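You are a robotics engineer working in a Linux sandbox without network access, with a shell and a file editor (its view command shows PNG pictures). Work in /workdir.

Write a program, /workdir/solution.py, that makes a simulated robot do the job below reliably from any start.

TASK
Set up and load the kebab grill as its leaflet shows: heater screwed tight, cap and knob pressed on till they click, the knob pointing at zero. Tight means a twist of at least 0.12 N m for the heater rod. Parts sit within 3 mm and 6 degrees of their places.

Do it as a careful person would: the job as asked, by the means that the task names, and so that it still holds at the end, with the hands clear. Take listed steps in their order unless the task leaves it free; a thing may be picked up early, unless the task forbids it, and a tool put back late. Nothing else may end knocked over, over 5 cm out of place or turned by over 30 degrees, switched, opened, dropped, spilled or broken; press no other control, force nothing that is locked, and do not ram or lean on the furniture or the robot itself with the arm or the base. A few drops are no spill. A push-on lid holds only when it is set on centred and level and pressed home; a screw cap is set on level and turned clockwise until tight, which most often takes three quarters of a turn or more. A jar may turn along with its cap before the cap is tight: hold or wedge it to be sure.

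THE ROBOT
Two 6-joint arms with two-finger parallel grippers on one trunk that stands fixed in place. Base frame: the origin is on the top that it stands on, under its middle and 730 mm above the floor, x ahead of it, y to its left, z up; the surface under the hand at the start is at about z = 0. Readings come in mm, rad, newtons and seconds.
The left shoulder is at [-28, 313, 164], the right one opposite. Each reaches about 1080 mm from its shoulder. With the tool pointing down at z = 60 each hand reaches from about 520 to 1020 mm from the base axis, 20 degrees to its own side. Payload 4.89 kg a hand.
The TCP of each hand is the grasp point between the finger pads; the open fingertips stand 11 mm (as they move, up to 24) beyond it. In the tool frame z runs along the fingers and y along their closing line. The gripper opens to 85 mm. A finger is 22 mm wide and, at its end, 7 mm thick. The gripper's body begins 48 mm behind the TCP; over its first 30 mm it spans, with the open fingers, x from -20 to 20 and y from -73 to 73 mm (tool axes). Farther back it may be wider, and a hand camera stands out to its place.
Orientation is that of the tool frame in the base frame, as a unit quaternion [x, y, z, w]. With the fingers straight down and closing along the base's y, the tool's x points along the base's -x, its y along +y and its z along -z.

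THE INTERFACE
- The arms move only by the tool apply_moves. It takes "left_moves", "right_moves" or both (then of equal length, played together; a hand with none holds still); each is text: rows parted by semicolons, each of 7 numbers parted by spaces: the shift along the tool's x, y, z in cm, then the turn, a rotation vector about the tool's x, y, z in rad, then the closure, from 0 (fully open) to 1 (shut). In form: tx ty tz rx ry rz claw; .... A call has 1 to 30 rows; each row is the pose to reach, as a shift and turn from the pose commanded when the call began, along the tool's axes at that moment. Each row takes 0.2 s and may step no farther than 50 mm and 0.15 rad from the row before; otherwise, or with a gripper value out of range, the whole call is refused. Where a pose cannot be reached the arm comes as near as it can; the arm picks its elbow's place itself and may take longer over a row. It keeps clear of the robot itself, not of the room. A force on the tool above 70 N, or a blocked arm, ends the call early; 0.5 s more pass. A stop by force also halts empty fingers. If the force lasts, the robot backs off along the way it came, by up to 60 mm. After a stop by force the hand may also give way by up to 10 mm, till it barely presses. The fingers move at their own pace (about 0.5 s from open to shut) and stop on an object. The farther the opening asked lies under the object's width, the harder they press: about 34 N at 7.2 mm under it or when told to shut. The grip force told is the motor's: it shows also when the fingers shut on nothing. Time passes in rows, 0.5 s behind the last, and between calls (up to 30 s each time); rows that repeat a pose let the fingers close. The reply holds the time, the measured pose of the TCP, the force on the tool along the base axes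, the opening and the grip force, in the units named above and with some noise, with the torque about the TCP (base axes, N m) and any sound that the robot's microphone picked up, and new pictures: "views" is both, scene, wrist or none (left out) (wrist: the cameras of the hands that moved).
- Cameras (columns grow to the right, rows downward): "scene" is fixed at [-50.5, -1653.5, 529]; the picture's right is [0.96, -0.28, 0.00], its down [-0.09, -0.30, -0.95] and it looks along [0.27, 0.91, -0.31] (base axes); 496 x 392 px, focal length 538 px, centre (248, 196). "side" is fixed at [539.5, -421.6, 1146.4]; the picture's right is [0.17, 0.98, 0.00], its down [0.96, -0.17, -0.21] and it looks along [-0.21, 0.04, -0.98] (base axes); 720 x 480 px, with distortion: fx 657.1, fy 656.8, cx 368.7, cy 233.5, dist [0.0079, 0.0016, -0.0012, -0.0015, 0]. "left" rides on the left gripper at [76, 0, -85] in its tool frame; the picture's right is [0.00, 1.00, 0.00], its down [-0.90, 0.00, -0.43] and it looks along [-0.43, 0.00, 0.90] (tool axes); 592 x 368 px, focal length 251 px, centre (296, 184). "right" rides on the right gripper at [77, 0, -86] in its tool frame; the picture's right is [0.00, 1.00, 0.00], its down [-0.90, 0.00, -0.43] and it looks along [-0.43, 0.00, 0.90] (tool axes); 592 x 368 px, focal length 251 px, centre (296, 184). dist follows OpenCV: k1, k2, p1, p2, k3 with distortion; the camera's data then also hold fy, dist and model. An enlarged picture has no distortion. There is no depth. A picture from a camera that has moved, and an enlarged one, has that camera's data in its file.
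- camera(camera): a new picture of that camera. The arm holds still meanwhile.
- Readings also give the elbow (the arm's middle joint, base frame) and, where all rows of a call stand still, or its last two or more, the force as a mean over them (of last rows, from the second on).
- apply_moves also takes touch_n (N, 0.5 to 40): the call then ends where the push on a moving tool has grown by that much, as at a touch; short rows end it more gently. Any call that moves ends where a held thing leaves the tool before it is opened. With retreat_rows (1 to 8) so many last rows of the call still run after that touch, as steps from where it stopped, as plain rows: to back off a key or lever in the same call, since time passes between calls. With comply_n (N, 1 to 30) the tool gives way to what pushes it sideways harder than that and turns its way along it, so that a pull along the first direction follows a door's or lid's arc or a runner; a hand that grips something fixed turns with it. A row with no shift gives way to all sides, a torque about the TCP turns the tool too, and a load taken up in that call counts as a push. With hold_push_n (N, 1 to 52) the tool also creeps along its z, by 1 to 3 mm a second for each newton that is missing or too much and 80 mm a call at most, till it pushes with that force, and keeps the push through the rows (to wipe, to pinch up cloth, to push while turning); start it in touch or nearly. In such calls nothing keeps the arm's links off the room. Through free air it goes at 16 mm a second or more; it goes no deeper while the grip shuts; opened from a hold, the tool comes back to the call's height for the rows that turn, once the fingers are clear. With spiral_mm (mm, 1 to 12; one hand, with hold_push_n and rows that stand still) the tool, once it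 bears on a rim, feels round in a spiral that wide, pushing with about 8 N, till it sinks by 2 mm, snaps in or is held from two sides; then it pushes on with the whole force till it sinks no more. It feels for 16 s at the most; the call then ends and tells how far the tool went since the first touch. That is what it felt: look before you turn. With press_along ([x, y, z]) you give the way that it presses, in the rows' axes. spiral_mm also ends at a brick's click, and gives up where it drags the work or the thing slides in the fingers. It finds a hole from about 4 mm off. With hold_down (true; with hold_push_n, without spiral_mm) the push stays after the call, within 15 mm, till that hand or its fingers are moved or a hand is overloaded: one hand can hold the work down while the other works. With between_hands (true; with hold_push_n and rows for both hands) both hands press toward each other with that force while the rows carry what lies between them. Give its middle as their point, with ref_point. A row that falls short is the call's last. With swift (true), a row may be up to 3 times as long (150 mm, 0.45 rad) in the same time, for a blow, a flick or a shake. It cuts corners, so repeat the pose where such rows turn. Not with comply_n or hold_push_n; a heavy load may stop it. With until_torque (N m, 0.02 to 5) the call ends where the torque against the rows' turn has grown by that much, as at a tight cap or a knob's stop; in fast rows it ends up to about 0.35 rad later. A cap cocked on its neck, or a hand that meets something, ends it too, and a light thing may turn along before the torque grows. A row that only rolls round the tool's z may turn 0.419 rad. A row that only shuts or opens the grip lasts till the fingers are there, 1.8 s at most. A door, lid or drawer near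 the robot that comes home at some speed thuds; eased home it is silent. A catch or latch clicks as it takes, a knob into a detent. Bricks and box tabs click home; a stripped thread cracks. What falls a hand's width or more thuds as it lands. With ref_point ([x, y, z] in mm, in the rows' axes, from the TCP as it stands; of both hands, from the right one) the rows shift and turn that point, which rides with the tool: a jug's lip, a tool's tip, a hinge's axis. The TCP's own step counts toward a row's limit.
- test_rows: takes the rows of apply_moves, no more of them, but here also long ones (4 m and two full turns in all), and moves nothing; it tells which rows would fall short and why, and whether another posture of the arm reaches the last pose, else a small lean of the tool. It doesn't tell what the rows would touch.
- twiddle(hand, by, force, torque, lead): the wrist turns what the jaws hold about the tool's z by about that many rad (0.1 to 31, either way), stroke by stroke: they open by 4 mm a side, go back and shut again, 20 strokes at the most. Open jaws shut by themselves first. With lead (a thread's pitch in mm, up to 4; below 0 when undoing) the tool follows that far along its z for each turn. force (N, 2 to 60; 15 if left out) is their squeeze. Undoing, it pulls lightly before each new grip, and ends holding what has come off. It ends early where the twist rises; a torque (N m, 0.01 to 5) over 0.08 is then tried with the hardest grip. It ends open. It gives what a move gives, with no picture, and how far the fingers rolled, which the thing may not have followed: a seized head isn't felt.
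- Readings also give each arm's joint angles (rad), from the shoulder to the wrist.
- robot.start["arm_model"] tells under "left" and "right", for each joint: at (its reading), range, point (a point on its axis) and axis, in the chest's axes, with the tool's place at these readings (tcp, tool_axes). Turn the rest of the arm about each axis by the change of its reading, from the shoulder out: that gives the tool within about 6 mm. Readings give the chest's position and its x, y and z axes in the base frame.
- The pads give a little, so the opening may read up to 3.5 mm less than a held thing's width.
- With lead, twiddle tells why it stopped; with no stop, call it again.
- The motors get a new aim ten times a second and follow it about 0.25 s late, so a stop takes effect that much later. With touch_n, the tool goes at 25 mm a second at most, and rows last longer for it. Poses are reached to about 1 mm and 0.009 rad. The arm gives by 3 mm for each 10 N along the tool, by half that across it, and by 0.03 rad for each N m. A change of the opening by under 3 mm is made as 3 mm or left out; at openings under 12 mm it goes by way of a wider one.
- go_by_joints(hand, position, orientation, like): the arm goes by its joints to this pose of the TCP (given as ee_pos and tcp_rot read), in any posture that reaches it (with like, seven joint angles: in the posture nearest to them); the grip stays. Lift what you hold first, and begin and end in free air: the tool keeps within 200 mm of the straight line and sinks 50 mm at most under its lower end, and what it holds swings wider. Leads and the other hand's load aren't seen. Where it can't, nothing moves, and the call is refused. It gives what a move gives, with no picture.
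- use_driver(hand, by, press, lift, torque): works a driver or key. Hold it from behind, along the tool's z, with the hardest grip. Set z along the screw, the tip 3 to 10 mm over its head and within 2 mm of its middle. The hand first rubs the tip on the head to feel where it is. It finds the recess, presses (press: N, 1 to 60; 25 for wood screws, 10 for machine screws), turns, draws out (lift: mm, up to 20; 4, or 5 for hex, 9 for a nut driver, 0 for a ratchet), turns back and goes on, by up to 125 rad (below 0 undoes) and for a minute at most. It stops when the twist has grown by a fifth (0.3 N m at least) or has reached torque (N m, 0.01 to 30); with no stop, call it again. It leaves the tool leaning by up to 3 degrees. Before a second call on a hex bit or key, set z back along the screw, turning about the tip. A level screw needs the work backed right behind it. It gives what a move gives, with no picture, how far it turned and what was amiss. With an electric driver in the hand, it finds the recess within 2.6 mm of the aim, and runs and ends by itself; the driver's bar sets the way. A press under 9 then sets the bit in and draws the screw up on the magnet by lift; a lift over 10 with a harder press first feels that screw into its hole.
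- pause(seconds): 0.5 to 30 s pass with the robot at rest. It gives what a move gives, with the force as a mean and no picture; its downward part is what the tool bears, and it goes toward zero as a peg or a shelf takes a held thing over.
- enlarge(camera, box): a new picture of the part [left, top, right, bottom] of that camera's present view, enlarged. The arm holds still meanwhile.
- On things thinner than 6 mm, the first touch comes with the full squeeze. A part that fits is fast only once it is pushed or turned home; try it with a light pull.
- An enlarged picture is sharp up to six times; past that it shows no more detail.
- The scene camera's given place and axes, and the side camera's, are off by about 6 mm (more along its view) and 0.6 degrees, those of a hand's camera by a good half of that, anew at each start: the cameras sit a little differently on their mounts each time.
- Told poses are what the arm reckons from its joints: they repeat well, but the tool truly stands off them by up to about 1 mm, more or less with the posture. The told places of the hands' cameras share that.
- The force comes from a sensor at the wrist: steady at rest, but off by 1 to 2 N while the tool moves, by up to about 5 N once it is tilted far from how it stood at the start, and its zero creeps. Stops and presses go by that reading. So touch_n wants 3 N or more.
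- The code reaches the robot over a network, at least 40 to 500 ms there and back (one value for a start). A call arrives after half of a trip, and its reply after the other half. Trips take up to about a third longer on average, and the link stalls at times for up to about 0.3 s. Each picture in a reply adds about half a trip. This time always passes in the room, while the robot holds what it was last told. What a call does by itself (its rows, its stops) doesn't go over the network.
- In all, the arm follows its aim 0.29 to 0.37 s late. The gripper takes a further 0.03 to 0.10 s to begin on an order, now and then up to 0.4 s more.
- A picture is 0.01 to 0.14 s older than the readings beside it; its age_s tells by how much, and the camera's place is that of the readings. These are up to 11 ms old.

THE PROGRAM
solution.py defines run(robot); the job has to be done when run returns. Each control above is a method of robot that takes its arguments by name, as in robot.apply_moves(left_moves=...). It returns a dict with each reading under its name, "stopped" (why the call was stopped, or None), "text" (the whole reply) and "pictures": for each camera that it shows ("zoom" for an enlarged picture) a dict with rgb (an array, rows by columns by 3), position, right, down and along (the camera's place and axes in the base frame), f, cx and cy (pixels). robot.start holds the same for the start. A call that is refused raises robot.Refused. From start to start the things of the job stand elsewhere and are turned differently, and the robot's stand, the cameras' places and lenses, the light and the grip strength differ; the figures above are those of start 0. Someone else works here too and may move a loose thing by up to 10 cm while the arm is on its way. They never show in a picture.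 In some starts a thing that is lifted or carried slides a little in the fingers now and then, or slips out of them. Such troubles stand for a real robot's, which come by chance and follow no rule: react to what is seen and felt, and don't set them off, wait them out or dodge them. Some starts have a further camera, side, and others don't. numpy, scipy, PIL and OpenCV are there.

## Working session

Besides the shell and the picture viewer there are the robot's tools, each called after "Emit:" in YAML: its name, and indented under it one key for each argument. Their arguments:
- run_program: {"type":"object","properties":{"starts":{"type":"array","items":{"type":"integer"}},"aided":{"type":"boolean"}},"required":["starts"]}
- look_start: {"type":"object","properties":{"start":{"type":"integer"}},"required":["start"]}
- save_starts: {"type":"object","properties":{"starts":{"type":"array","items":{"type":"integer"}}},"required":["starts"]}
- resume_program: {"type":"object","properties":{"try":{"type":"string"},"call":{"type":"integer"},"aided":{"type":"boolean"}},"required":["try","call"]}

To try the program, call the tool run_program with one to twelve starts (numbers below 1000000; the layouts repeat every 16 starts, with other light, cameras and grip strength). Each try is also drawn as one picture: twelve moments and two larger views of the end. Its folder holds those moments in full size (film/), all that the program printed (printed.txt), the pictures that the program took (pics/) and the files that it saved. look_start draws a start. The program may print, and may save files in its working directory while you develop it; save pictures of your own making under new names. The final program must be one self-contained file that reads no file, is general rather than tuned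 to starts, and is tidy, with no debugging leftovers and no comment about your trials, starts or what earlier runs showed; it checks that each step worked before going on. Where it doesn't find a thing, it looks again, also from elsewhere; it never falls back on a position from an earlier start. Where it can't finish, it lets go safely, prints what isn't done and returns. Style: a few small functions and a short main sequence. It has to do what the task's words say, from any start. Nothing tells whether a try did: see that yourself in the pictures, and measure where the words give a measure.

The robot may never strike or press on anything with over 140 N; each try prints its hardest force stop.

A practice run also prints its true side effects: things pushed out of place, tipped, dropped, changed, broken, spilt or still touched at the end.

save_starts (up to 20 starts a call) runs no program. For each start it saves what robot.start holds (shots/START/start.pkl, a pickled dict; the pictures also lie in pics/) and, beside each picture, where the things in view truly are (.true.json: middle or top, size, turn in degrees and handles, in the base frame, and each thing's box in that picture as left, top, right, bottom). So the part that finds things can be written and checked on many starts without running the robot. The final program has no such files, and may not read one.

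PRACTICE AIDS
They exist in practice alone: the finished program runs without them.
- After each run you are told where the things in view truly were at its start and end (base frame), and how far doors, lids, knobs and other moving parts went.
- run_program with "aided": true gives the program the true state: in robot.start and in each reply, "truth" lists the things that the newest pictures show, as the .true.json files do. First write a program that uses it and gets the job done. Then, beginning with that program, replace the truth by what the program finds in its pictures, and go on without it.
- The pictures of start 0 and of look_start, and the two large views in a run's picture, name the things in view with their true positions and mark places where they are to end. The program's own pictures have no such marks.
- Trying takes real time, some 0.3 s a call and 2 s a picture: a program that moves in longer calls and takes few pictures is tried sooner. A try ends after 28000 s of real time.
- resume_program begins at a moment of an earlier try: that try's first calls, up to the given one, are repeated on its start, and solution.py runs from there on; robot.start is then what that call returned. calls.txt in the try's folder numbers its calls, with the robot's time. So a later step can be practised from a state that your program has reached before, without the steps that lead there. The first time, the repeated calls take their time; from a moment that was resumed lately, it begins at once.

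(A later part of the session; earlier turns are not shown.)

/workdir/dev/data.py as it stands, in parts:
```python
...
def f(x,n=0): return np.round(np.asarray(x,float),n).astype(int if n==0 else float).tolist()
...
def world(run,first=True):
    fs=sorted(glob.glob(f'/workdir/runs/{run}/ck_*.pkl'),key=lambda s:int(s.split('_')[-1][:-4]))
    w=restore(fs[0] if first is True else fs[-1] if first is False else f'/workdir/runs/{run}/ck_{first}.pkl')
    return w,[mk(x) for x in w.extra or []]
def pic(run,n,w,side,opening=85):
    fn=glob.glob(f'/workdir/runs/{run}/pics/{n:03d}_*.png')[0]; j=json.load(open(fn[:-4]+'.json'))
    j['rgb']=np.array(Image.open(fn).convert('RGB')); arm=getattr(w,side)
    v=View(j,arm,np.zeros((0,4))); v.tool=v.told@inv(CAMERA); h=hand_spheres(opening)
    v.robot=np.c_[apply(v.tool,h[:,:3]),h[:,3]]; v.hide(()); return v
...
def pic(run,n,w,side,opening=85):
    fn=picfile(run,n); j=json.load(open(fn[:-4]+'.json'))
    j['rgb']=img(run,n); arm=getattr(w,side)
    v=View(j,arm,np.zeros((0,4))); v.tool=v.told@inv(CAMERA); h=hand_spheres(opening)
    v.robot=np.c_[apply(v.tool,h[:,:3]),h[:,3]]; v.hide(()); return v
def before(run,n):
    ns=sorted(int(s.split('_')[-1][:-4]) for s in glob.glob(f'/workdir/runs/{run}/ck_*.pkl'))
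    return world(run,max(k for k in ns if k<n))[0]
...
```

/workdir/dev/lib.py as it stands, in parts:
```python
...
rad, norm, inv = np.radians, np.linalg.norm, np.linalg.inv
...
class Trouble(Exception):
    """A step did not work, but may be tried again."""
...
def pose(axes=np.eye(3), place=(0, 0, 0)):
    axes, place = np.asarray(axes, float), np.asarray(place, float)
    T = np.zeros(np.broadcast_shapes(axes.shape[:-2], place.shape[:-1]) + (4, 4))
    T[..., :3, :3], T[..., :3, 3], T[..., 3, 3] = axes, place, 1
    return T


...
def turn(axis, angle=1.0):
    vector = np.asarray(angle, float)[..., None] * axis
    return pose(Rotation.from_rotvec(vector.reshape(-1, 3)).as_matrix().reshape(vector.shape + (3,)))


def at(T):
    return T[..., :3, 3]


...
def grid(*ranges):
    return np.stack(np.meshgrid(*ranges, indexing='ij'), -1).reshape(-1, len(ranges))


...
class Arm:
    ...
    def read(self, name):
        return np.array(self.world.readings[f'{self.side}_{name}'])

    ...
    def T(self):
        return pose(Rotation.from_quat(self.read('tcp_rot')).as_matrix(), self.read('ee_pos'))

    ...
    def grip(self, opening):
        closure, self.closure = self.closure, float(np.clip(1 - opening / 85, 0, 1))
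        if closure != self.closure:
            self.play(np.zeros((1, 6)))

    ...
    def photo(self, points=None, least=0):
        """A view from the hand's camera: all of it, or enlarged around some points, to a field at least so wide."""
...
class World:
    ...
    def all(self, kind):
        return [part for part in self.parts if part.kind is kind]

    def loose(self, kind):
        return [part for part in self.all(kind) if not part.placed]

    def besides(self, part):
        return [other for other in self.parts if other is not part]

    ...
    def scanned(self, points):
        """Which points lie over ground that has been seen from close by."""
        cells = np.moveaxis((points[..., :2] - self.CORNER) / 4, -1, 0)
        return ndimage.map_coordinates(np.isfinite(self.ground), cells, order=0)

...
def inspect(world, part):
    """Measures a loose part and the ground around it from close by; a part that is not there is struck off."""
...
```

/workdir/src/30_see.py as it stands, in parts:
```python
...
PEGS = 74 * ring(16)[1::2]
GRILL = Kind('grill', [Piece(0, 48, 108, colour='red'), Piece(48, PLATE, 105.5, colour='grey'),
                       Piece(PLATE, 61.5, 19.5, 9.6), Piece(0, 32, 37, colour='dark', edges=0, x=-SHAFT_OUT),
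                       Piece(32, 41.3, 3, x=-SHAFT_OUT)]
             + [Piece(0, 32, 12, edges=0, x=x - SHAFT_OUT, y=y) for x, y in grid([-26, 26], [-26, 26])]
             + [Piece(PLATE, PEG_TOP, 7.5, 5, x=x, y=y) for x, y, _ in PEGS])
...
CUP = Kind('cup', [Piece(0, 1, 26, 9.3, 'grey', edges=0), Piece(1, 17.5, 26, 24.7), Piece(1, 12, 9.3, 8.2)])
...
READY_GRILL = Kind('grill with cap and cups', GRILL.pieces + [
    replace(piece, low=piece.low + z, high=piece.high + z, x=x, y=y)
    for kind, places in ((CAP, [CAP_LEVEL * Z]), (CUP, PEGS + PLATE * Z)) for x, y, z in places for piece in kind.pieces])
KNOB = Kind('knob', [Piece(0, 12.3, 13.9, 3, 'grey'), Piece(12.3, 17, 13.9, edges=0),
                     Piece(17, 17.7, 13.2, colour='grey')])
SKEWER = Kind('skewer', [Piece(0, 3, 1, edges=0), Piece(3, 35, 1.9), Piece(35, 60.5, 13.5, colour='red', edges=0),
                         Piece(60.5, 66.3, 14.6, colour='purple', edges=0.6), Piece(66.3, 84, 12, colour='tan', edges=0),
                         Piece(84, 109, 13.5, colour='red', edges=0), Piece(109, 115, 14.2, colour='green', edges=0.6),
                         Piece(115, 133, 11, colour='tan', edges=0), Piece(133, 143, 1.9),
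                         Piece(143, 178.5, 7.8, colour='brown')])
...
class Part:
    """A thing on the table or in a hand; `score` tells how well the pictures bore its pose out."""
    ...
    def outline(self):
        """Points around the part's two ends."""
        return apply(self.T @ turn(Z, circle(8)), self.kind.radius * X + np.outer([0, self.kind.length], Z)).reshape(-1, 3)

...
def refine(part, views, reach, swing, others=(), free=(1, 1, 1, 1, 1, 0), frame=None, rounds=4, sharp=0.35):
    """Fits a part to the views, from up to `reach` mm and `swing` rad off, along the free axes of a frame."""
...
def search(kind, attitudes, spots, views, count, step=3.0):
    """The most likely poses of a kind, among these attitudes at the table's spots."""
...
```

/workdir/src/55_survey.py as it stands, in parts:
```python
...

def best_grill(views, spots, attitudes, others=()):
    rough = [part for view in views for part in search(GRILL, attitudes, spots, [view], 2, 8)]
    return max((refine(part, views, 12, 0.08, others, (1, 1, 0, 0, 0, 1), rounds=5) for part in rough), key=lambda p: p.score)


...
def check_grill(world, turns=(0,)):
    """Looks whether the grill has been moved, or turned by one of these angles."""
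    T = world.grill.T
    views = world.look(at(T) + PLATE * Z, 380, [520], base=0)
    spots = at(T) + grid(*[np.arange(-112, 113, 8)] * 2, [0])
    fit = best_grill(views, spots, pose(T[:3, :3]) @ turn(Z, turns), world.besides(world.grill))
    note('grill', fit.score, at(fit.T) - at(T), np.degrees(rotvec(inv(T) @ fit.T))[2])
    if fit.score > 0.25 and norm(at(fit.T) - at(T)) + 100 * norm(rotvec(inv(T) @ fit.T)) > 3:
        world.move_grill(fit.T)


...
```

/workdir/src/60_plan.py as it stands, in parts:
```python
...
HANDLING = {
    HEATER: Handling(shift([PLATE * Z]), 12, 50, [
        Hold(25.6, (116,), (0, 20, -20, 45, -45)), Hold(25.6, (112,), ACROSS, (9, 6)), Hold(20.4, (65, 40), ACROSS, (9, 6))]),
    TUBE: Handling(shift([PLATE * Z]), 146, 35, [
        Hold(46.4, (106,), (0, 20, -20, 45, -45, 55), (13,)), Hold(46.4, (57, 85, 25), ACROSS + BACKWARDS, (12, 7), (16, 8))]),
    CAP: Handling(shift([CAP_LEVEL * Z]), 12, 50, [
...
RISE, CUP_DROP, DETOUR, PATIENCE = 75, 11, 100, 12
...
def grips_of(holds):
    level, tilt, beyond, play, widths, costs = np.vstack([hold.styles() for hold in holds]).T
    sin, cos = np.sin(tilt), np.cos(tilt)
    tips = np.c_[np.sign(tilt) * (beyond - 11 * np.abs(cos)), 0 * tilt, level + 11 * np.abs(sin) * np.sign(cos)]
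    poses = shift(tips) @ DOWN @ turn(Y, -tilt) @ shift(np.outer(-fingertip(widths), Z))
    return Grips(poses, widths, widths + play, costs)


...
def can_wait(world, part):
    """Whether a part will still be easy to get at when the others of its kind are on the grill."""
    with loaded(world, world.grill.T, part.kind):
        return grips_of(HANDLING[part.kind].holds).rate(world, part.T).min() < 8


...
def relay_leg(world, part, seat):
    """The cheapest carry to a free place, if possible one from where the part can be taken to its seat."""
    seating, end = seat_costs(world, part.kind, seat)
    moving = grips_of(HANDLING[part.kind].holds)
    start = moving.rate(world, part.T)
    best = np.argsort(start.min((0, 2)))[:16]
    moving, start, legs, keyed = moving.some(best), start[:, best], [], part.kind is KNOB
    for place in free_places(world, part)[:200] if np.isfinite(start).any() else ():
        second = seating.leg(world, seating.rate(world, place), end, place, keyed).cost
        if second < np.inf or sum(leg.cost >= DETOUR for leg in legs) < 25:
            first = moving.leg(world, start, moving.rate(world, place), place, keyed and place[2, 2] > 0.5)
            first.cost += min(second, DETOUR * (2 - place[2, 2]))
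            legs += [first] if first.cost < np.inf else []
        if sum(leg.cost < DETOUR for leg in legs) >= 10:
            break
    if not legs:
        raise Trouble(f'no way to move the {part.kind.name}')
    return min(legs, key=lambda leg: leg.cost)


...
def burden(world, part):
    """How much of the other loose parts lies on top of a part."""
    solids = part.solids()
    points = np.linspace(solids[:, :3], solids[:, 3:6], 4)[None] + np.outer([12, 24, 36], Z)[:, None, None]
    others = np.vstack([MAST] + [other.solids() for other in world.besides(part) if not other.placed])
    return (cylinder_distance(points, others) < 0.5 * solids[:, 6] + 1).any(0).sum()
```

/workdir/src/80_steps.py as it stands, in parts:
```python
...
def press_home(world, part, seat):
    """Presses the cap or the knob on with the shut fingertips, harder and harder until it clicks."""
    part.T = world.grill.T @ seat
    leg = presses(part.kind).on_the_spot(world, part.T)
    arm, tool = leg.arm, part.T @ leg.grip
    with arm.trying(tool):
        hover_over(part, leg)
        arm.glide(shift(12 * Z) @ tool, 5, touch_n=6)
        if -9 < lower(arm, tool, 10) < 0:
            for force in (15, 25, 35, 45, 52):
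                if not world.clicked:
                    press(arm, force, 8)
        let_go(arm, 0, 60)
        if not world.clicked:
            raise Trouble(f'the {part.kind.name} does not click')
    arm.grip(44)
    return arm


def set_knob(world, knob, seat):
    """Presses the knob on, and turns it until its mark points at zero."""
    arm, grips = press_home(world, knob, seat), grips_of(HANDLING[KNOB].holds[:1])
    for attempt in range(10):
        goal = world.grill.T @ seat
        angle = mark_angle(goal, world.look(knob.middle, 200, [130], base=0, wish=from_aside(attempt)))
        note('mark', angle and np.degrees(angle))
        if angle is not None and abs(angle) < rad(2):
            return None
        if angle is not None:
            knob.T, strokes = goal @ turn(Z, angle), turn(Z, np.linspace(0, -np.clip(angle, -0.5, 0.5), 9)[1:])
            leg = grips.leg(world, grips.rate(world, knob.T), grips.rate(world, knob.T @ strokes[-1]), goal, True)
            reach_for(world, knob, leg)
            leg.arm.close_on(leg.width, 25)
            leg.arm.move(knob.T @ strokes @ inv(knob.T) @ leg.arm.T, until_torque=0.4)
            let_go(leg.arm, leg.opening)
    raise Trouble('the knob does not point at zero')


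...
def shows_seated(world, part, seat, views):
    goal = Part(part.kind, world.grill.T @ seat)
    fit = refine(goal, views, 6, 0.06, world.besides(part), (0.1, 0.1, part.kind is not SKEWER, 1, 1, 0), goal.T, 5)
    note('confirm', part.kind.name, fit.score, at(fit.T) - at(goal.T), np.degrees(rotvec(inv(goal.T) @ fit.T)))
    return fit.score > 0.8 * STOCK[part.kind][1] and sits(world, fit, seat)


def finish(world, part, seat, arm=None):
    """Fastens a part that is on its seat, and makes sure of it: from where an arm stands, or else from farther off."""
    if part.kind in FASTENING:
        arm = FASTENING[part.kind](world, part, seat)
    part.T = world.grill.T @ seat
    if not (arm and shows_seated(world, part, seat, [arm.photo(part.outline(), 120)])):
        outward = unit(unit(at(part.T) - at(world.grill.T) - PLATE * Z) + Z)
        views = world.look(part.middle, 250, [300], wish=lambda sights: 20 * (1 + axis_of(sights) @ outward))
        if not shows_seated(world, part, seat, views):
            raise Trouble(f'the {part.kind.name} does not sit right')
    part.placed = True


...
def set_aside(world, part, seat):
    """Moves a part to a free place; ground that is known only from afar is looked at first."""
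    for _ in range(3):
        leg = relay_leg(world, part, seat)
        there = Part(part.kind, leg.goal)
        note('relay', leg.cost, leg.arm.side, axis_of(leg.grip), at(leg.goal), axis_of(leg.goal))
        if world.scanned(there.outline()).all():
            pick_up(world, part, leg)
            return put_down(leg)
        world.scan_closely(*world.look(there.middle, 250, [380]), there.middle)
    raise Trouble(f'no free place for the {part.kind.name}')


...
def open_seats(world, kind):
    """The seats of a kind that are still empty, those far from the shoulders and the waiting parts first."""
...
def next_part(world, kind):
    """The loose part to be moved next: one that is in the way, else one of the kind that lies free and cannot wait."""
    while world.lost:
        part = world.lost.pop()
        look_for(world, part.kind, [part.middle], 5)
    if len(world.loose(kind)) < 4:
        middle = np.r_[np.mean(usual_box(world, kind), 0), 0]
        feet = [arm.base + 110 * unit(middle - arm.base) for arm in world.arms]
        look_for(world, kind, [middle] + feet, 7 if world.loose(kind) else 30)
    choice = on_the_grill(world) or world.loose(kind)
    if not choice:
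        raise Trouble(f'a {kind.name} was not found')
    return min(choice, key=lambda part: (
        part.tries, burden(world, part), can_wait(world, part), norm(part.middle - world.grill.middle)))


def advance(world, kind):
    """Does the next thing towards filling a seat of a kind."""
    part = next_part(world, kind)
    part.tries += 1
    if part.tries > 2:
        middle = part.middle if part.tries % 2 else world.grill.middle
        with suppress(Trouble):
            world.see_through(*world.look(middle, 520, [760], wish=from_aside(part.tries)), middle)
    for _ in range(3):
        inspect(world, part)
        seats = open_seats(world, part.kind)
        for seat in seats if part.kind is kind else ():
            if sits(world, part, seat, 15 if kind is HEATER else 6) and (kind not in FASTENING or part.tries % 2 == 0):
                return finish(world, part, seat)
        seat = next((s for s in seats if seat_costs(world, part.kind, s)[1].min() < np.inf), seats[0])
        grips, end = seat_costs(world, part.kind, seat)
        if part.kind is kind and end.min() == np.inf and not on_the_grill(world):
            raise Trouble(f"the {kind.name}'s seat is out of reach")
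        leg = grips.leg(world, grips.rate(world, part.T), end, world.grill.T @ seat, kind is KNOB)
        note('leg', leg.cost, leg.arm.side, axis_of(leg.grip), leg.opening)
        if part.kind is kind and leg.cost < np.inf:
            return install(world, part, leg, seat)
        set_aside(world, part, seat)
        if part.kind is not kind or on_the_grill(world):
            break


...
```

View /workdir/tmp/m.png

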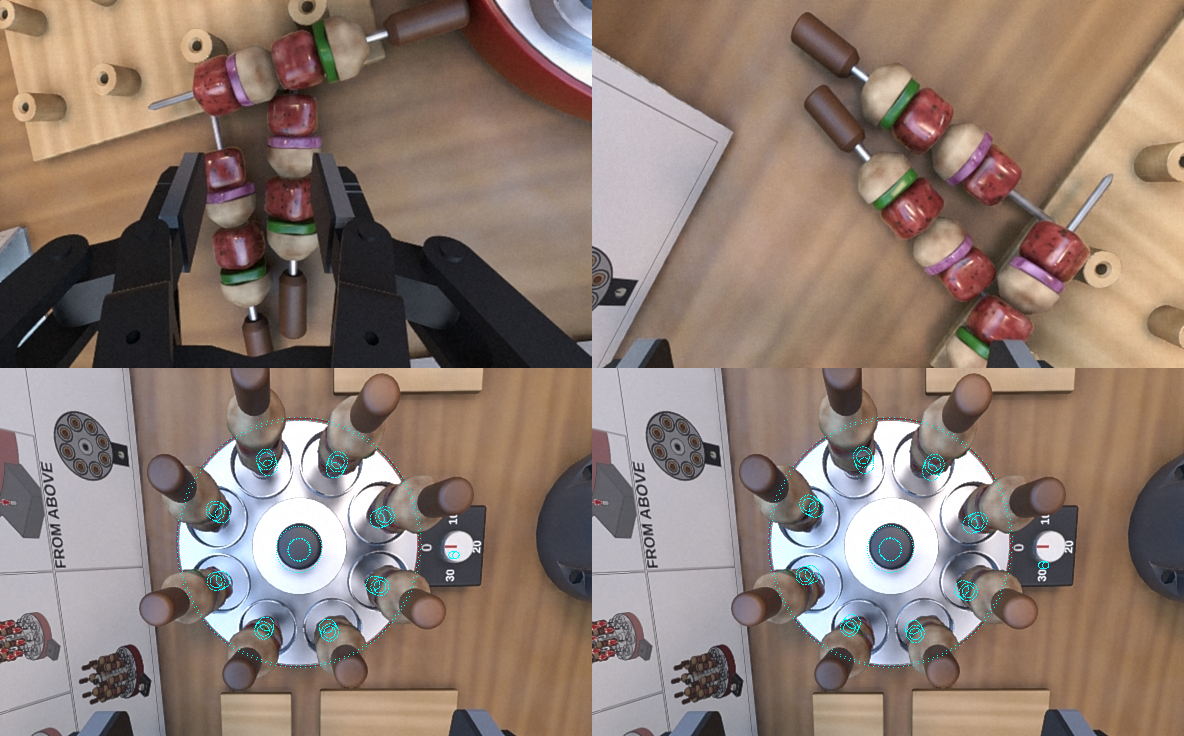

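```bash
cd /workdir; cat src/30_see.py src/35_detect.py
```

```text
# ---------------------------------------------------------------- the parts, and how they look

# Middle and spread of log(red / green), log(blue / green) and log(brightest channel).
COLOURS = {'green': ((-0.55, -0.65, 4.8), (0.3, 0.4, 1.0)), 'purple': ((0.45, 0.33, 5.0), (0.3, 0.2, 1.0)),
           'red': ((0.72, -0.08, 4.8), (0.33, 0.25, 1.0)), 'tan': ((0.16, -0.2, 5.2), (0.15, 0.17, 0.6)),
           'brown': ((0.32, -0.2, 4.7), (0.15, 0.18, 0.6)), 'dark': ((0.0, 0.05, 3.9), (0.17, 0.2, 0.75)),
           'white': ((0.02, -0.03, 5.45), (0.12, 0.16, 0.5)), 'grey': ((-0.02, 0.05, 5.3), (0.12, 0.15, 0.9)),
           'glass': ((-0.06, 0.0, 5.1), (0.18, 0.2, 0.8))}


@dataclass
class Piece:
    """A hollow cylinder along a part's z; `edges` weighs its outline."""
    low: float
    high: float
    outer: float
    inner: float = 0
    colour: str = None
    edges: float = 1
    x: float = 0
    y: float = 0


class Kind:
    """A sort of part."""

    def __init__(self, name, pieces, clear=False):
        self.name, self.pieces, self.clear = name, pieces, clear
        self.table = np.array([(p.x, p.y, p.low, p.high, p.outer, p.inner) for p in pieces])
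        self.length, self.radius = self.table[:, 3].max(), self.table[:, 4].max()
        self.middle = shift(self.length / 2 * Z)

    def hides(self, points, eye):
        """Which points lie behind this part as seen from the eye, all in the part's frame."""
        low, high, outer, inner = self.table[:, 2:].T + np.array([[0.3], [-0.3], [-0.3], [0.3]])
        way = (eye - points)[:, None] + 1e-6
        start = points[:, None, :2] - self.table[:, :2]
        ends = np.clip(np.sort([(z - points[:, 2:]) / way[..., 2] for z in (low, high)], 0), 0, 1)
        nearest = np.clip(-dot(start, way[..., :2]) / dot(way[..., :2], way[..., :2]), *ends)
        radii = [norm(start + t[..., None] * way[..., :2], axis=-1) for t in (nearest, *ends)]
        return ((ends[1] > ends[0]) & (radii[0] < outer) & (np.maximum(*radii[1:]) > inner)).any(1) & (not self.clear)

    def marks(self, eye, density):
        """What the eye should see, as rows of a point, an edge's direction there, a weight and a colour's number.

        Edges have numbers below 0. Seen from aside, a clear part has one for each rim and side, as all have to show.
        """
        rows, aside = [], abs(unit(eye - at(self.middle))[2]) < 0.7
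        groups = -1 - np.arange(4) * (self.clear and aside)
        faint = 0.3 if self.clear and not aside else 1

        def add(piece, radius, angle, z, along, weight, number):
            radius, angle, z = (a.ravel() for a in np.broadcast_arrays(radius, angle, z))
            c, s, one = np.cos(angle), np.sin(angle), np.ones(len(z))
            way = (0 * one, 0 * one, one) if along else (-s, c, 0 * one)
            rows.append(np.stack([piece.x + radius * c, piece.y + radius * s, z, *way, weight * one, number * one], 1))

        for p in self.pieces:
            facing = np.arctan2(eye[1] - p.y, eye[0] - p.x)
            grazing = np.arccos(min(1, p.outer / (np.hypot(eye[0] - p.x, eye[1] - p.y) + 1e-6)))
            count = int((p.high - p.low) * density / 3) + 1
            heights = (p.low + (p.high - p.low) * (np.arange(count) + 0.5) / count)[:, None]
            for radius, (z, weight, group) in product((p.outer, p.inner), zip((p.high, p.low), (1, faint), groups)):
                if radius and p.edges:
                    add(p, radius, circle(int(7 * density * np.sqrt(radius))) + facing, z, False, p.edges * weight, group)
            for angle, group in zip((facing - grazing, facing + grazing), groups[2:]):
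                if p.edges and grazing > 0.5:
                    add(p, p.outer, angle, heights, True, p.edges * min(1, grazing) * faint, group)
            if p.colour:
                number = list(COLOURS).index(p.colour)
                add(p, p.inner + (p.outer - p.inner) * 0.6, circle(8), np.array([[p.low], [p.high]]), False, 1, number)
                if grazing > 0.7 and abs(unit(eye - p.high * Z)[2]) < 0.85:
                    add(p, p.outer, facing + np.array([-0.5, 0, 0.5]), heights, False, 1, number)
        rows = np.vstack(rows)
        return rows[~self.hides(rows[:, :3], eye)]


PLATE, PEG_TOP, SHAFT_OUT = 50, 76, 142
PEGS = 74 * ring(16)[1::2]
GRILL = Kind('grill', [Piece(0, 48, 108, colour='red'), Piece(48, PLATE, 105.5, colour='grey'),
                       Piece(PLATE, 61.5, 19.5, 9.6), Piece(0, 32, 37, colour='dark', edges=0, x=-SHAFT_OUT),
                       Piece(32, 41.3, 3, x=-SHAFT_OUT)]
             + [Piece(0, 32, 12, edges=0, x=x - SHAFT_OUT, y=y) for x, y in grid([-26, 26], [-26, 26])]
             + [Piece(PLATE, PEG_TOP, 7.5, 5, x=x, y=y) for x, y, _ in PEGS])
HEATER = Kind('heater', [Piece(0, 16, 9, edges=0), Piece(16, 27.3, 13.6, colour='white'), Piece(27.3, 112, 10.2),
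                         Piece(112, 135.2, 12.8, colour='white'), Piece(135.2, 146, 3.9)])
TUBE = Kind('tube', [Piece(0, 136, 23.2, 20.8, 'glass')], clear=True)
CAP = Kind('cap', [Piece(0, 4.5, 20, edges=0), Piece(4.5, 6, 25.7, 11.1, 'grey'), Piece(6, 23, 11.1, colour='dark')])
CUP = Kind('cup', [Piece(0, 1, 26, 9.3, 'grey', edges=0), Piece(1, 17.5, 26, 24.7), Piece(1, 12, 9.3, 8.2)])
CAP_LEVEL = 184
READY_GRILL = Kind('grill with cap and cups', GRILL.pieces + [
    replace(piece, low=piece.low + z, high=piece.high + z, x=x, y=y)
    for kind, places in ((CAP, [CAP_LEVEL * Z]), (CUP, PEGS + PLATE * Z)) for x, y, z in places for piece in kind.pieces])
KNOB = Kind('knob', [Piece(0, 12.3, 13.9, 3, 'grey'), Piece(12.3, 17, 13.9, edges=0),
                     Piece(17, 17.7, 13.2, colour='grey')])
SKEWER = Kind('skewer', [Piece(0, 3, 1, edges=0), Piece(3, 35, 1.9), Piece(35, 60.5, 13.5, colour='red', edges=0),
                         Piece(60.5, 66.3, 14.6, colour='purple', edges=0.6), Piece(66.3, 84, 12, colour='tan', edges=0),
                         Piece(84, 109, 13.5, colour='red', edges=0), Piece(109, 115, 14.2, colour='green', edges=0.6),
                         Piece(115, 133, 11, colour='tan', edges=0), Piece(133, 143, 1.9),
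                         Piece(143, 178.5, 7.8, colour='brown')])


@dataclass(eq=False)
class Part:
    """A thing on the table or in a hand; `score` tells how well the pictures bore its pose out."""
    kind: Kind
    T: np.ndarray
    score: float = 0
    placed: bool = False
    tries: int = 0

    @property
    def middle(self):
        return at(self.T @ self.kind.middle)

    @property
    def upright(self):
        return self.T[2, 2] > 0.8

    def solids(self):
        t = self.kind.table
        return np.c_[apply(self.T, t[:, :3]), apply(self.T, t[:, [0, 1, 3]]), t[:, 4]]

    def outline(self):
        """Points around the part's two ends."""
        return apply(self.T @ turn(Z, circle(8)), self.kind.radius * X + np.outer([0, self.kind.length], Z)).reshape(-1, 3)

    def spheres(self):
        """Spheres (x, y, z, radius) that about cover the part."""
        length, radius = self.kind.length, min(self.kind.radius, self.kind.length / 2)
        around = (self.kind.radius - radius) * ring(8)
        heights = np.linspace(0.8 * radius, length - 0.8 * radius, int(length / radius * 0.8))
        centres = np.unique((around + np.outer(heights, Z)[:, None]).reshape(-1, 3), axis=0)
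        return np.c_[apply(self.T, centres), np.full(len(centres), radius + 1)]


@lru_cache(96)
def layer(view, number, blur):
    """A view's likeness to a colour, or for number -1 its edges as vectors of twice their angle; last, its validity."""
    if blur:
        return cv2.GaussianBlur(layer(view, number, 0), (0, 0), blur)
    logs = np.log(cv2.GaussianBlur(view.rgb.astype(np.float32), (0, 0), 0.8) + 8)
    if number < 0:
        gx, gy = (cv2.Scharr(logs, -1, *order) / 32 for order in ((1, 0), (0, 1)))
        doubled = np.stack([dot(gx, gx) - dot(gy, gy), 2 * dot(gx, gy)], -1) / 3
        size = norm(doubled, axis=-1, keepdims=True) ** 0.5 + 1e-6
        image = doubled / (size * (size + 0.04))
    else:
        middle, spread = np.float32(list(COLOURS.values())[number])
        shade = np.dstack([logs[..., ::2] - logs[..., 1:2], np.maximum.reduce(cv2.split(logs))])
        image = np.exp(-((shade - middle) / spread) ** 2 @ np.float32([0.5] * 3))
    return np.dstack([image, np.ones_like(view.hidden)]) * (1 - view.hidden[..., None])


class Match:
    """Tells how well the views bear out poses near a part's own; `blur` is the tolerance in mm."""

    def __init__(self, part, views, blur, others=(), density=1.0):
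        self.terms, self.density, self.lines = [], density, [np.zeros((1, 6))]
        for view in (v for v in views if v.depth(part.middle) > 20):
            marks = part.kind.marks(apply(inv(part.T), at(view.T)[None])[0], density)
            for other in others:
                if segment_distance(other.middle[None], part.middle, at(view.T))[0] < 150:
                    local = apply(inv(other.T), np.vstack([apply(part.T, marks[:, :3]), at(view.T)]))
                    marks = marks[~other.kind.hides(local[:-1], local[-1])]
            points, ways = apply(part.T, marks[:, :3]), marks[:, 3:6] @ part.T[:3, :3].T
            self.lines.append(np.c_[points, unit(np.cross(ways, points - at(view.T)))][marks[:, 7] < 0])
            sigma = 1.5 ** round(np.log(max(blur * view.f / view.depth(part.middle), 0.6)) / np.log(1.5))
            u, v = unit(view.project(points + ways) - view.project(points)).T
            doubled = np.c_[v * v - u * u, -2 * u * v] * np.sqrt(1 + sigma ** 2 / 4)
            for number in np.unique(marks[:, 7]).astype(int):
                k = marks[:, 7] == number
                self.terms.append((view, layer(view, max(number, -1), sigma), number, marks[k], doubled[k] if number < 0 else 1))

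    def __call__(self, poses):
        sums = {}
        for view, image, number, marks, gains in self.terms:
            values = sample(image, view.project(apply(poses, marks[:, :3])))
            sums[number] = sums.get(number, 0) + np.stack([dot(values[..., :-1], gains), values[..., -1]]) @ marks[:, 6]
        means = {number: s[0] / (s[1] + (20 if number < 0 else 2) * self.density) for number, s in sums.items()}
        edges = [np.logaddexp(0, 40 * mean) / 40 for number, mean in means.items() if number < 0] or [np.zeros(len(poses))]
        colours = [mean for number, mean in means.items() if number >= 0] or [0.5]
        return np.prod(edges, 0) ** (1 / len(edges)) * (0.3 + np.mean(colours, 0))

    def stiffness(self, frame):
        """How far the edges move in the views, squared, for small shifts and turns along a frame's axes."""
        lines = np.vstack(self.lines)
        across = lines[:, 3:] @ frame[:3, :3]
        moves = np.c_[across, np.cross(apply(inv(frame), lines[:, :3]), across)]
        return moves.T @ moves / len(moves)


def refine(part, views, reach, swing, others=(), free=(1, 1, 1, 1, 1, 0), frame=None, rounds=4, sharp=0.35):
    """Fits a part to the views, from up to `reach` mm and `swing` rad off, along the free axes of a frame."""
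    frame = part.T @ part.kind.middle if frame is None else frame
    scale, mean = np.multiply(free, [reach] * 3 + [swing] * 3), np.zeros(6)

    def poses(steps):
        return frame @ shift(steps[..., :3] * scale[:3]) @ turn(steps[..., 3:] * scale[3:]) @ inv(frame) @ part.T

    for k, blur in enumerate(np.geomspace(max(reach / 3, 0.6), sharp, rounds)):
        match = Match(Part(part.kind, poses(mean)), views, blur, others)
        stiffness = match.stiffness(frame) * np.outer(scale, scale) / (blur * (1 if k else 2)) ** 2
        spread = np.linalg.cholesky(inv(stiffness + 2 * np.eye(6)))
        for _ in range(4):
            steps = np.vstack([mean, mean + rng.normal(size=(80 if k else 160, 6)) @ spread.T])
            best = steps[np.argsort(0.003 * dot(steps, steps) - match(poses(steps)))[:10]]
            spread = np.linalg.cholesky(0.5 * (best - mean).T @ (best - mean) / len(best) + 0.3 * spread @ spread.T)
            mean = best.mean(0)
    fitted = Part(part.kind, poses(mean))
    fitted.score = Match(fitted, views, sharp, others)(fitted.T[None])[0]
    return fitted


def views_of(point, views, most=4):
    """The views that show a point most nearly head on."""
    shown = [v for v in views if v.depth(point) > 0 and sample(v.hidden, v.project(point[None]), 1)[0] == 0]
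    return sorted(shown, key=lambda v: norm(point - at(v.T)) / np.sqrt(v.f))[:most]


def search(kind, attitudes, spots, views, count, step=3.0):
    """The most likely poses of a kind, among these attitudes at the table's spots."""
    found = []
    tiles = np.floor(spots[:, :2] / 90)
    for tile in np.unique(tiles, axis=0):
        places = spots[(tiles == tile).all(1)]
        near = views_of(places.mean(0) + at(attitudes[0] @ kind.middle) * Z, views, 4)
        for attitude in attitudes if len(near) >= min(len(views), 2) else ():
            poses = shift(places) @ attitude
            scores = Match(Part(kind, shift(places.mean(0)) @ attitude), near, step * 0.55, density=0.5)(poses)
            found += [Part(kind, poses[k], scores[k]) for k in np.argsort(-scores)[:12]]
    return distinct(found, max(kind.radius, 15))[:count]


def distinct(parts, gap):
    """The best of each group of parts that lie within a gap of each other."""
    kept, middles = [], np.zeros((0, 3))
    for part in sorted(parts, key=lambda p: -p.score):
        if (norm(middles - part.middle, axis=1) > gap).all():
            kept, middles = kept + [part], np.vstack([middles, part.middle])
    return kept


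def mount_error(views, grill):
    """How a hand's camera sits on its mount, from where its views show the grill's pegs."""
    marks = PEGS + PEG_TOP * Z
    fits = [refine(grill, [view], 12, 0.04, free=np.ones(6), rounds=7) for view in views]
    seen = [(view, apply(inv(view.T) @ fit.T, marks)) for view, fit in zip(views, fits) if fit.score > 0.25]
    if len(seen) < 4:
        raise Trouble('the grill did not show well enough to calibrate on')

    def misses(p):
        pegs = apply(grill.T @ shift(p[6:8] @ [X, Y]) @ turn(Z, p[8] / 100), marks)
        cameras = [view.told @ shift(p[:3]) @ turn(p[3:6] / 600) for view, _ in seen]
        sights = [unit(apply(inv(camera), pegs)) - unit(local) for camera, (_, local) in zip(cameras, seen)]
        return np.r_[300 * np.ravel(sights), p[:6] / 8]

    p = least_squares(misses, np.zeros(9), loss='soft_l1', f_scale=0.5).x
    return shift(p[:3]) @ turn(p[3:6] / 600)


# How many there are of each kind, and the least score that counts as seeing one, in the order of their claims.
STOCK = {CAP: (1, 0.36), HEATER: (1, 0.3), KNOB: (1, 0.38), CUP: (8, 0.27), TUBE: (1, 0.15), SKEWER: (8, 0.15)}


def lying(kind, count):
    return shift(kind.radius * Z) @ turn(Z, circle(count)) @ turn(Y, np.pi / 2) @ inv(kind.middle)


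def attitudes_of(kind):
    """The ways in which a kind may rest, in groups from the most likely on."""
    standing, over = [np.eye(4)], [shift(kind.length * Z) @ DOWN]
    if kind is SKEWER:
        pitch, yaw = grid([0, 0.35], circle(24)).T
        return [turn(Z, yaw) @ turn(Y, np.pi / 2 - pitch) @ shift(-112 * Z)]
    return {HEATER: [standing, lying(kind, 32)], TUBE: [standing, lying(kind, 36)[:18]],
            KNOB: [standing, lying(kind, 16)[:8]], CAP: [standing, over], CUP: [standing, over]}[kind]


def spots_for(kind, views, box):
    """Where to search in a box (two corners), and how far apart; a skewer is searched for by its green ring."""
    step = 5 if kind is TUBE else 3
    spots = grid(*(np.arange(*ends, step) for ends in np.transpose(box)), [15, 35, 55] if kind is SKEWER else [5])
    if kind is not SKEWER:
        return spots, step
    green = sum(sample(layer(view, 0, 0.6), view.project(spots))[:, 0] > 0.27 for view in views)
    return spots[green >= 2], step


def overlap(part, others):
    pairs = [pair for other in others for pair in ((part, other), (other, part))]
    return any(cylinder_distance(a.middle[None], b.solids())[0] < 4 for a, b in pairs)


def detect(kind, views, box, known, wanted, credit):
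    """Up to `wanted` parts of a kind that the views show within a box, besides the known things."""
    for view in views:
        view.hide([part for part in known if kind in (TUBE, KNOB) and part.kind is not GRILL])
    spots, step = spots_for(kind, views, box)
    found, fits = [], []
    for attitudes in attitudes_of(kind) if len(spots) else ():
        if sum(part.score > 1.25 * STOCK[kind][1] for part in found) < wanted:
            rough = [part for part in search(kind, attitudes, spots, views, 100, step) if not overlap(part, known)]
            for part in sorted(rough, key=lambda p: -p.score * credit(p))[:3 * wanted + 5]:
                fits.append(refine(part, views_of(part.middle, views), 9, 0.25 if kind in (SKEWER, CUP) else 0.08, known))
                fits[-1].score *= credit(fits[-1])
            found = []
            for part in sorted(fits, key=lambda p: -p.score):
                if part.score > STOCK[kind][1] and not overlap(part, known + found):
                    found.append(part)
    for view in views:
        view.hide(())
    return found[:wanted]


def mark_angle(T, views):
    """The direction of the red mark on a knob at T, about its z; None if no mark shows."""
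    plan = grid(*[np.arange(-10.4, 10.5, 0.2)] * 2)
    plan = plan[norm(plan, axis=1) < 10.5]
    face = apply(T, np.c_[plan, np.full(len(plan), KNOB.length + 1)])
    ways = []
    for view in (view for view in views if unit(at(view.T) - face[0]) @ axis_of(T) > 0.3):
        logs = np.log(sample(view.rgb, view.project(face)) + 8.0)
        red = logs[:, 0] - logs[:, 1] - np.median(logs[:, 0] - logs[:, 1])
        mark = plan[red > max(0.3, np.percentile(red, 98) / 2)]
        if 300 < len(mark) < 1300:
            way = np.linalg.eigh(np.cov(mark.T))[1][:, 1]
            ways.append(way * np.sign(way @ mark.mean(0)))
    return np.arctan2(*np.sum(ways, 0)[::-1]) if ways else None
```

```bash
cd /workdir; cp -r src tmp/src_0925; python3 - <<'E'
def sub(p,*pairs):
    s=open(p).read()
    for old,new in pairs:
        assert s.count(old)==1,(p,old)
        s=s.replace(old,new)
    open(p,'w').write(s)
sub('src/30_see.py',('''    placed: bool = False
    tries: int = 0
''','''    placed: bool = False
    tries: int = 0
    clicked_on: bool = False
'''))
sub('src/55_survey.py',('''def best_grill(views, spots, attitudes, others=()):
    rough = [part for view in views for part in search(GRILL, attitudes, spots, [view], 2, 8)]
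    return max((refine(part, views, 12, 0.08, others, (1, 1, 0, 0, 0, 1), rounds=5) for part in rough), key=lambda p: p.score)
''','''def best_grill(views, spots, attitudes, others=(), kind=GRILL):
    rough = [Part(kind, part.T) for view in views for part in search(GRILL, attitudes, spots, [view], 2, 8)]
    fits = [refine(part, views, 12, 0.08, others, (1, 1, 0, 0, 0, 1), rounds=5) for part in rough]
    return max(fits, key=lambda fit: fit.score)
'''),('''    fit = best_grill(views, spots, pose(T[:3, :3]) @ turn(Z, turns), world.besides(world.grill))
''','''    kind = READY_GRILL if sum(cup.placed for cup in world.all(CUP)) == len(PEGS) else GRILL
    fit = best_grill(views, spots, pose(T[:3, :3]) @ turn(Z, turns), world.besides(world.grill), kind)
'''))
sub('src/60_plan.py',('''            first.cost += min(second, DETOUR * (2 - place[2, 2]))
''','''            unseen = not world.scanned(Part(part.kind, place).outline()).all()
            first.cost += min(second, DETOUR * (2 - place[2, 2])) + 3 * unseen
'''))
sub('src/80_steps.py',('''            raise Trouble(f'the {part.kind.name} does not click')
    arm.grip(44)
    return arm
''','''            raise Trouble(f'the {part.kind.name} does not click')
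    part.clicked_on = True
    arm.grip(44)
'''),('''    arm, grips = press_home(world, knob, seat), grips_of(HANDLING[KNOB].holds[:1])
    for attempt in range(10):
''','''    if not knob.clicked_on:
        press_home(world, knob, seat)
    grips = grips_of(HANDLING[KNOB].holds[:1])
    for attempt in range(10):
'''),('''            return None
        if angle is not None:
''','''            return
        if angle is not None:
'''),('''    """Fastens a part that is on its seat, and makes sure of it: from where an arm stands, or else from farther off."""
''','''    """Fastens a part that is on its seat; unless it has clicked, looks at it from the arm's place or from farther off."""
'''),('''    if not (arm and shows_seated(world, part, seat, [arm.photo(part.outline(), 120)])):
''','''    if not (part.clicked_on or arm and shows_seated(world, part, seat, [arm.photo(part.outline(), 120)])):
'''),('''    for _ in range(3):
        leg = relay_leg(world, part, seat)
''','''    for _ in range(4):
        leg = relay_leg(world, part, seat)
'''),('''    return min(choice, key=lambda part: (
        part.tries, burden(world, part), can_wait(world, part), norm(part.middle - world.grill.middle)))
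''','''    urgent = [part.middle for part in choice if not can_wait(world, part)] or [world.grill.middle]

    def rank(part):
        return part.tries + min(burden(world, part), 3), norm(part.middle - urgent, axis=1).min()
    return min(choice, key=rank)
'''),('''    part = next_part(world, kind)
    part.tries += 1
''','''    part = next_part(world, kind)
    seats = open_seats(world, part.kind)
    if part.clicked_on:
        return finish(world, part, seats[0])
    part.tries += 1
'''),('''        inspect(world, part)
        seats = open_seats(world, part.kind)
''','''        inspect(world, part)
'''))
E
dev/go.sh; cat dev/ck.py | head -20
cat > dev/_a.py <<'E'
from why import *
import re
for run in ['044_start37','044_start47','044_start40','044_start44','044_start32','043_start24']:
    L=open(f'/workdir/runs/{run}/log.txt').read().split('\n'); k=0
    for i,l in enumerate(L):
        if l.startswith('grill '):
            n=int(next(x for x in L[i::-1] if x.startswith('#')).split()[0][1:])
            w=before(run,n)
            if sum(c.placed for c in w.all(CUP))<8 or k>2: continue
            k+=1
            side='left' if "'left'" in L[i-1] or ' left' in L[i-1] else 'right'
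            v=pic(run,n,w,side); T=w.grill.T; o=w.besides(w.grill); out=[]
            for kind in (GRILL,READY_GRILL):
                x=best_grill([v],at(T)+grid(*[np.arange(-112,113,8)]*2,[0]),pose(T[:3,:3])@turn(Z,(0,)),o,kind)
                out+=[round(x.score,2),f(at(x.T)[:2],1),round(np.degrees(np.arctan2(x.T[1,0],x.T[0,0])),1),'|']
            print(run,n,side,sum(s.placed for s in w.all(SKEWER)),f(at(T)[:2],1),round(np.degrees(np.arctan2(T[1,0],T[0,0])),1),'|',*out)
for run,n in (('044_start47',520),('044_start47',790),('044_start40',610),('044_start40',545),('044_start32',600),('044_start37',620),('044_start39',620)):
    w=before(run,n); print(run,[(f(p.middle),p.tries,int(burden(w,p)),int(can_wait(w,p))) for p in w.loose(SKEWER)])
E
cd dev; python3 _a.py
```

```text
import pickle
KINDS={k.name:k for k in [GRILL,*STOCK]}
def dump(w,name,extra=None):
    d={k:v for k,v in w.__dict__.items() if k not in('robot','room','floor','arms','left','right','parts','grill','mirages','lost','_views')}
    d['readings']={k:v for k,v in w.readings.items() if k not in('pictures',)}
    for k in('parts','mirages','lost'): d[k]=[{**p.__dict__,'kind':p.kind.name} for p in getattr(w,k)]
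    d['armstate']=[(a.mount,a.closure,a.strength) for a in w.arms]; d['extra']=extra; k=w.votes>=2; d['points']=(w.points[k]*10).astype(np.int16); d['votes']=w.votes[k].astype(np.int8); d['grounds']=w.grounds.astype(np.float16); d.pop('ground',None)
    pickle.dump(d,open(name,'wb'))
def restore(name,robot=None):
    d=pickle.load(open(name,'rb')); w=World.__new__(World); w.__dict__.update(d); w.robot=robot
    w.points=w.points/(10. if w.points.dtype==np.int16 else 1.); w.votes=w.votes.astype(float); w.grounds=np.float32(d['grounds'] if 'grounds' in d else [d['ground'],d['ground']*np.nan,d['ground']*np.nan])
    w.left,w.right=w.arms=[Arm(w,'left'),Arm(w,'right')]
    for a,(m,c,*s) in zip(w.arms,d['armstate']): a.mount,a.closure,a.strength=m,c,(s or [50])[0]
    w.searches=d.get('searches',0); w.clicked=d.get('clicked',False)
    for k in('parts','mirages','lost'): setattr(w,k,[Part(**{**p,'kind':KINDS[p['kind']]}) if isinstance(p,dict) else Part(KINDS[p[0]],*p[1:]) for p in d.get(k,[])])
    w.grill=w.parts[0]
    if 'sill' not in d: w.fence_in()
    if robot: w.readings.update(robot.start)
    w.map_room(); return w
044_start37 1027 left 8 [373.7, -397.8] 0.3 | 0.28 [371.1, -400.0] -5.7 | 0.41 [371.1, -399.8] 1.0 |
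044_start37 1054 left 8 [371.1, -400.0] -5.8 | 0.06 [310.6, -378.3] -7.2 | 0.06 [398.6, -464.6] -14.4 |
044_start37 1086 left 8 [371.1, -400.0] -5.8 | 0.08 [259.7, -473.0] -11.7 | 0.06 [400.9, -488.1] -11.8 |
044_start47 545 left 1 [334.3, -294.2] 1.3 | 0.33 [334.7, -295.5] 0.4 | 0.46 [334.9, -294.9] 1.2 |
044_start47 906 right 7 [335.9, -294.7] 0.6 | 0.37 [335.0, -294.9] 0.5 | 0.43 [335.0, -294.3] 0.9 |
044_start40 870 right 4 [343.6, -433.9] -21.0 | 0.41 [343.4, -434.9] -21.5 | 0.49 [343.5, -434.8] -21.3 |
044_start40 1000 right 6 [344.0, -434.0] -21.2 | 0.41 [344.2, -434.5] -21.3 | 0.49 [344.0, -434.4] -21.2 |
044_start40 1010 right 6 [344.0, -434.0] -21.2 | 0.4 [344.0, -434.7] -21.3 | 0.49 [343.9, -434.7] -21.2 |
044_start44 1159 right 8 [356.8, -9.9] 21.5 | 0.35 [357.0, -8.8] 21.8 | 0.43 [357.2, -9.6] 21.4 |
044_start44 1169 right 8 [356.8, -9.9] 21.5 | 0.34 [357.0, -9.3] 21.5 | 0.38 [357.4, -9.5] 21.4 |
044_start44 1222 left 8 [356.8, -9.9] 21.5 | 0.35 [357.7, -9.0] 21.5 | 0.43 [357.9, -9.0] 21.4 |
044_start32 653 right 1 [364.8, -431.9] -2.0 | 0.26 [366.0, -431.8] -1.0 | 0.38 [365.7, -432.6] -1.7 |
044_start32 761 left 2 [365.1, -431.9] -2.0 | 0.35 [365.4, -431.9] -1.7 | 0.46 [364.7, -431.6] -1.7 |
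043_start24 949 right 7 [329.5, -425.6] -24.0 | 0.46 [328.1, -425.2] -24.6 | 0.51 [328.2, -424.4] -24.1 |
043_start24 958 right 7 [329.5, -425.6] -24.0 | 0.46 [328.1, -425.2] -24.4 | 0.52 [328.2, -424.5] -24.1 |
043_start24 974 right 7 [329.5, -425.6] -24.0 | 0.45 [328.0, -425.6] -24.5 | 0.53 [327.9, -424.6] -24.1 |
044_start47 [([345, -523, 34], 0, 0, 1), ([315, -735, 23], 0, 0, 1), ([375, -742, 21], 0, 0, 1), ([431, -557, 16], 0, 6, 1), ([406, -592, 17], 0, 1, 1), ([411, -512, 14], 0, 3, 1), ([406, -639, 11], 0, 1, 1)]
044_start47 [([344, -522, 33], 1, 0, 1), ([431, -557, 16], 0, 6, 1), ([411, -512, 14], 0, 3, 1)]
044_start40 [([353, -772, 17], 0, 0, 1), ([324, -675, 23], 0, 0, 1), ([230, -775, 45], 0, 0, 1), ([391, -622, 13], 0, 5, 1), ([320, -611, 19], 0, 0, 1), ([106, -538, 14], 0, 0, 1), ([116, -792, 18], 0, 2, 0)]
044_start40 [([353, -772, 17], 0, 0, 1), ([324, -675, 23], 0, 0, 1), ([230, -775, 45], 0, 0, 1), ([391, -622, 13], 0, 5, 1), ([125, -680, 17], 0, 0, 0), ([320, -611, 19], 0, 0, 1), ([106, -538, 14], 0, 0, 1), ([116, -792, 18], 0, 2, 0)]
044_start32 [([166, -677, 22], 0, 0, 1), ([142, -756, 17], 0, 0, 1), ([520, -702, 16], 1, 0, 1), ([356, -696, 16], 0, 0, 1), ([146, -567, 28], 0, 0, 1), ([472, -601, 12], 0, 0, 1), ([336, -604, 23], 0, 32, 1), ([333, -601, 47], 0, 0, 1)]
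044_start37 [([277, -724, 51], 0, 0, 1), ([209, -717, 25], 0, 0, 1), ([392, -650, 18], 0, 0, 1), ([309, -606, 35], 0, 0, 1), ([402, -580, 16], 0, 8, 1), ([163, -761, 16], 0, 0, 1), ([170, -540, 23], 0, 0, 1)]
044_start39 [([224, -782, 29], 0, 0, 1), ([175, -755, 33], 0, 0, 1), ([166, -909, 26], 0, 0, 1), ([430, -727, 14], 0, 0, 1), ([360, -727, 22], 0, 0, 1), ([365, -832, 14], 0, 0, 1), ([206, -612, 16], 0, 0, 1), ([118, -708, 15], 0, 3, 1)]
```

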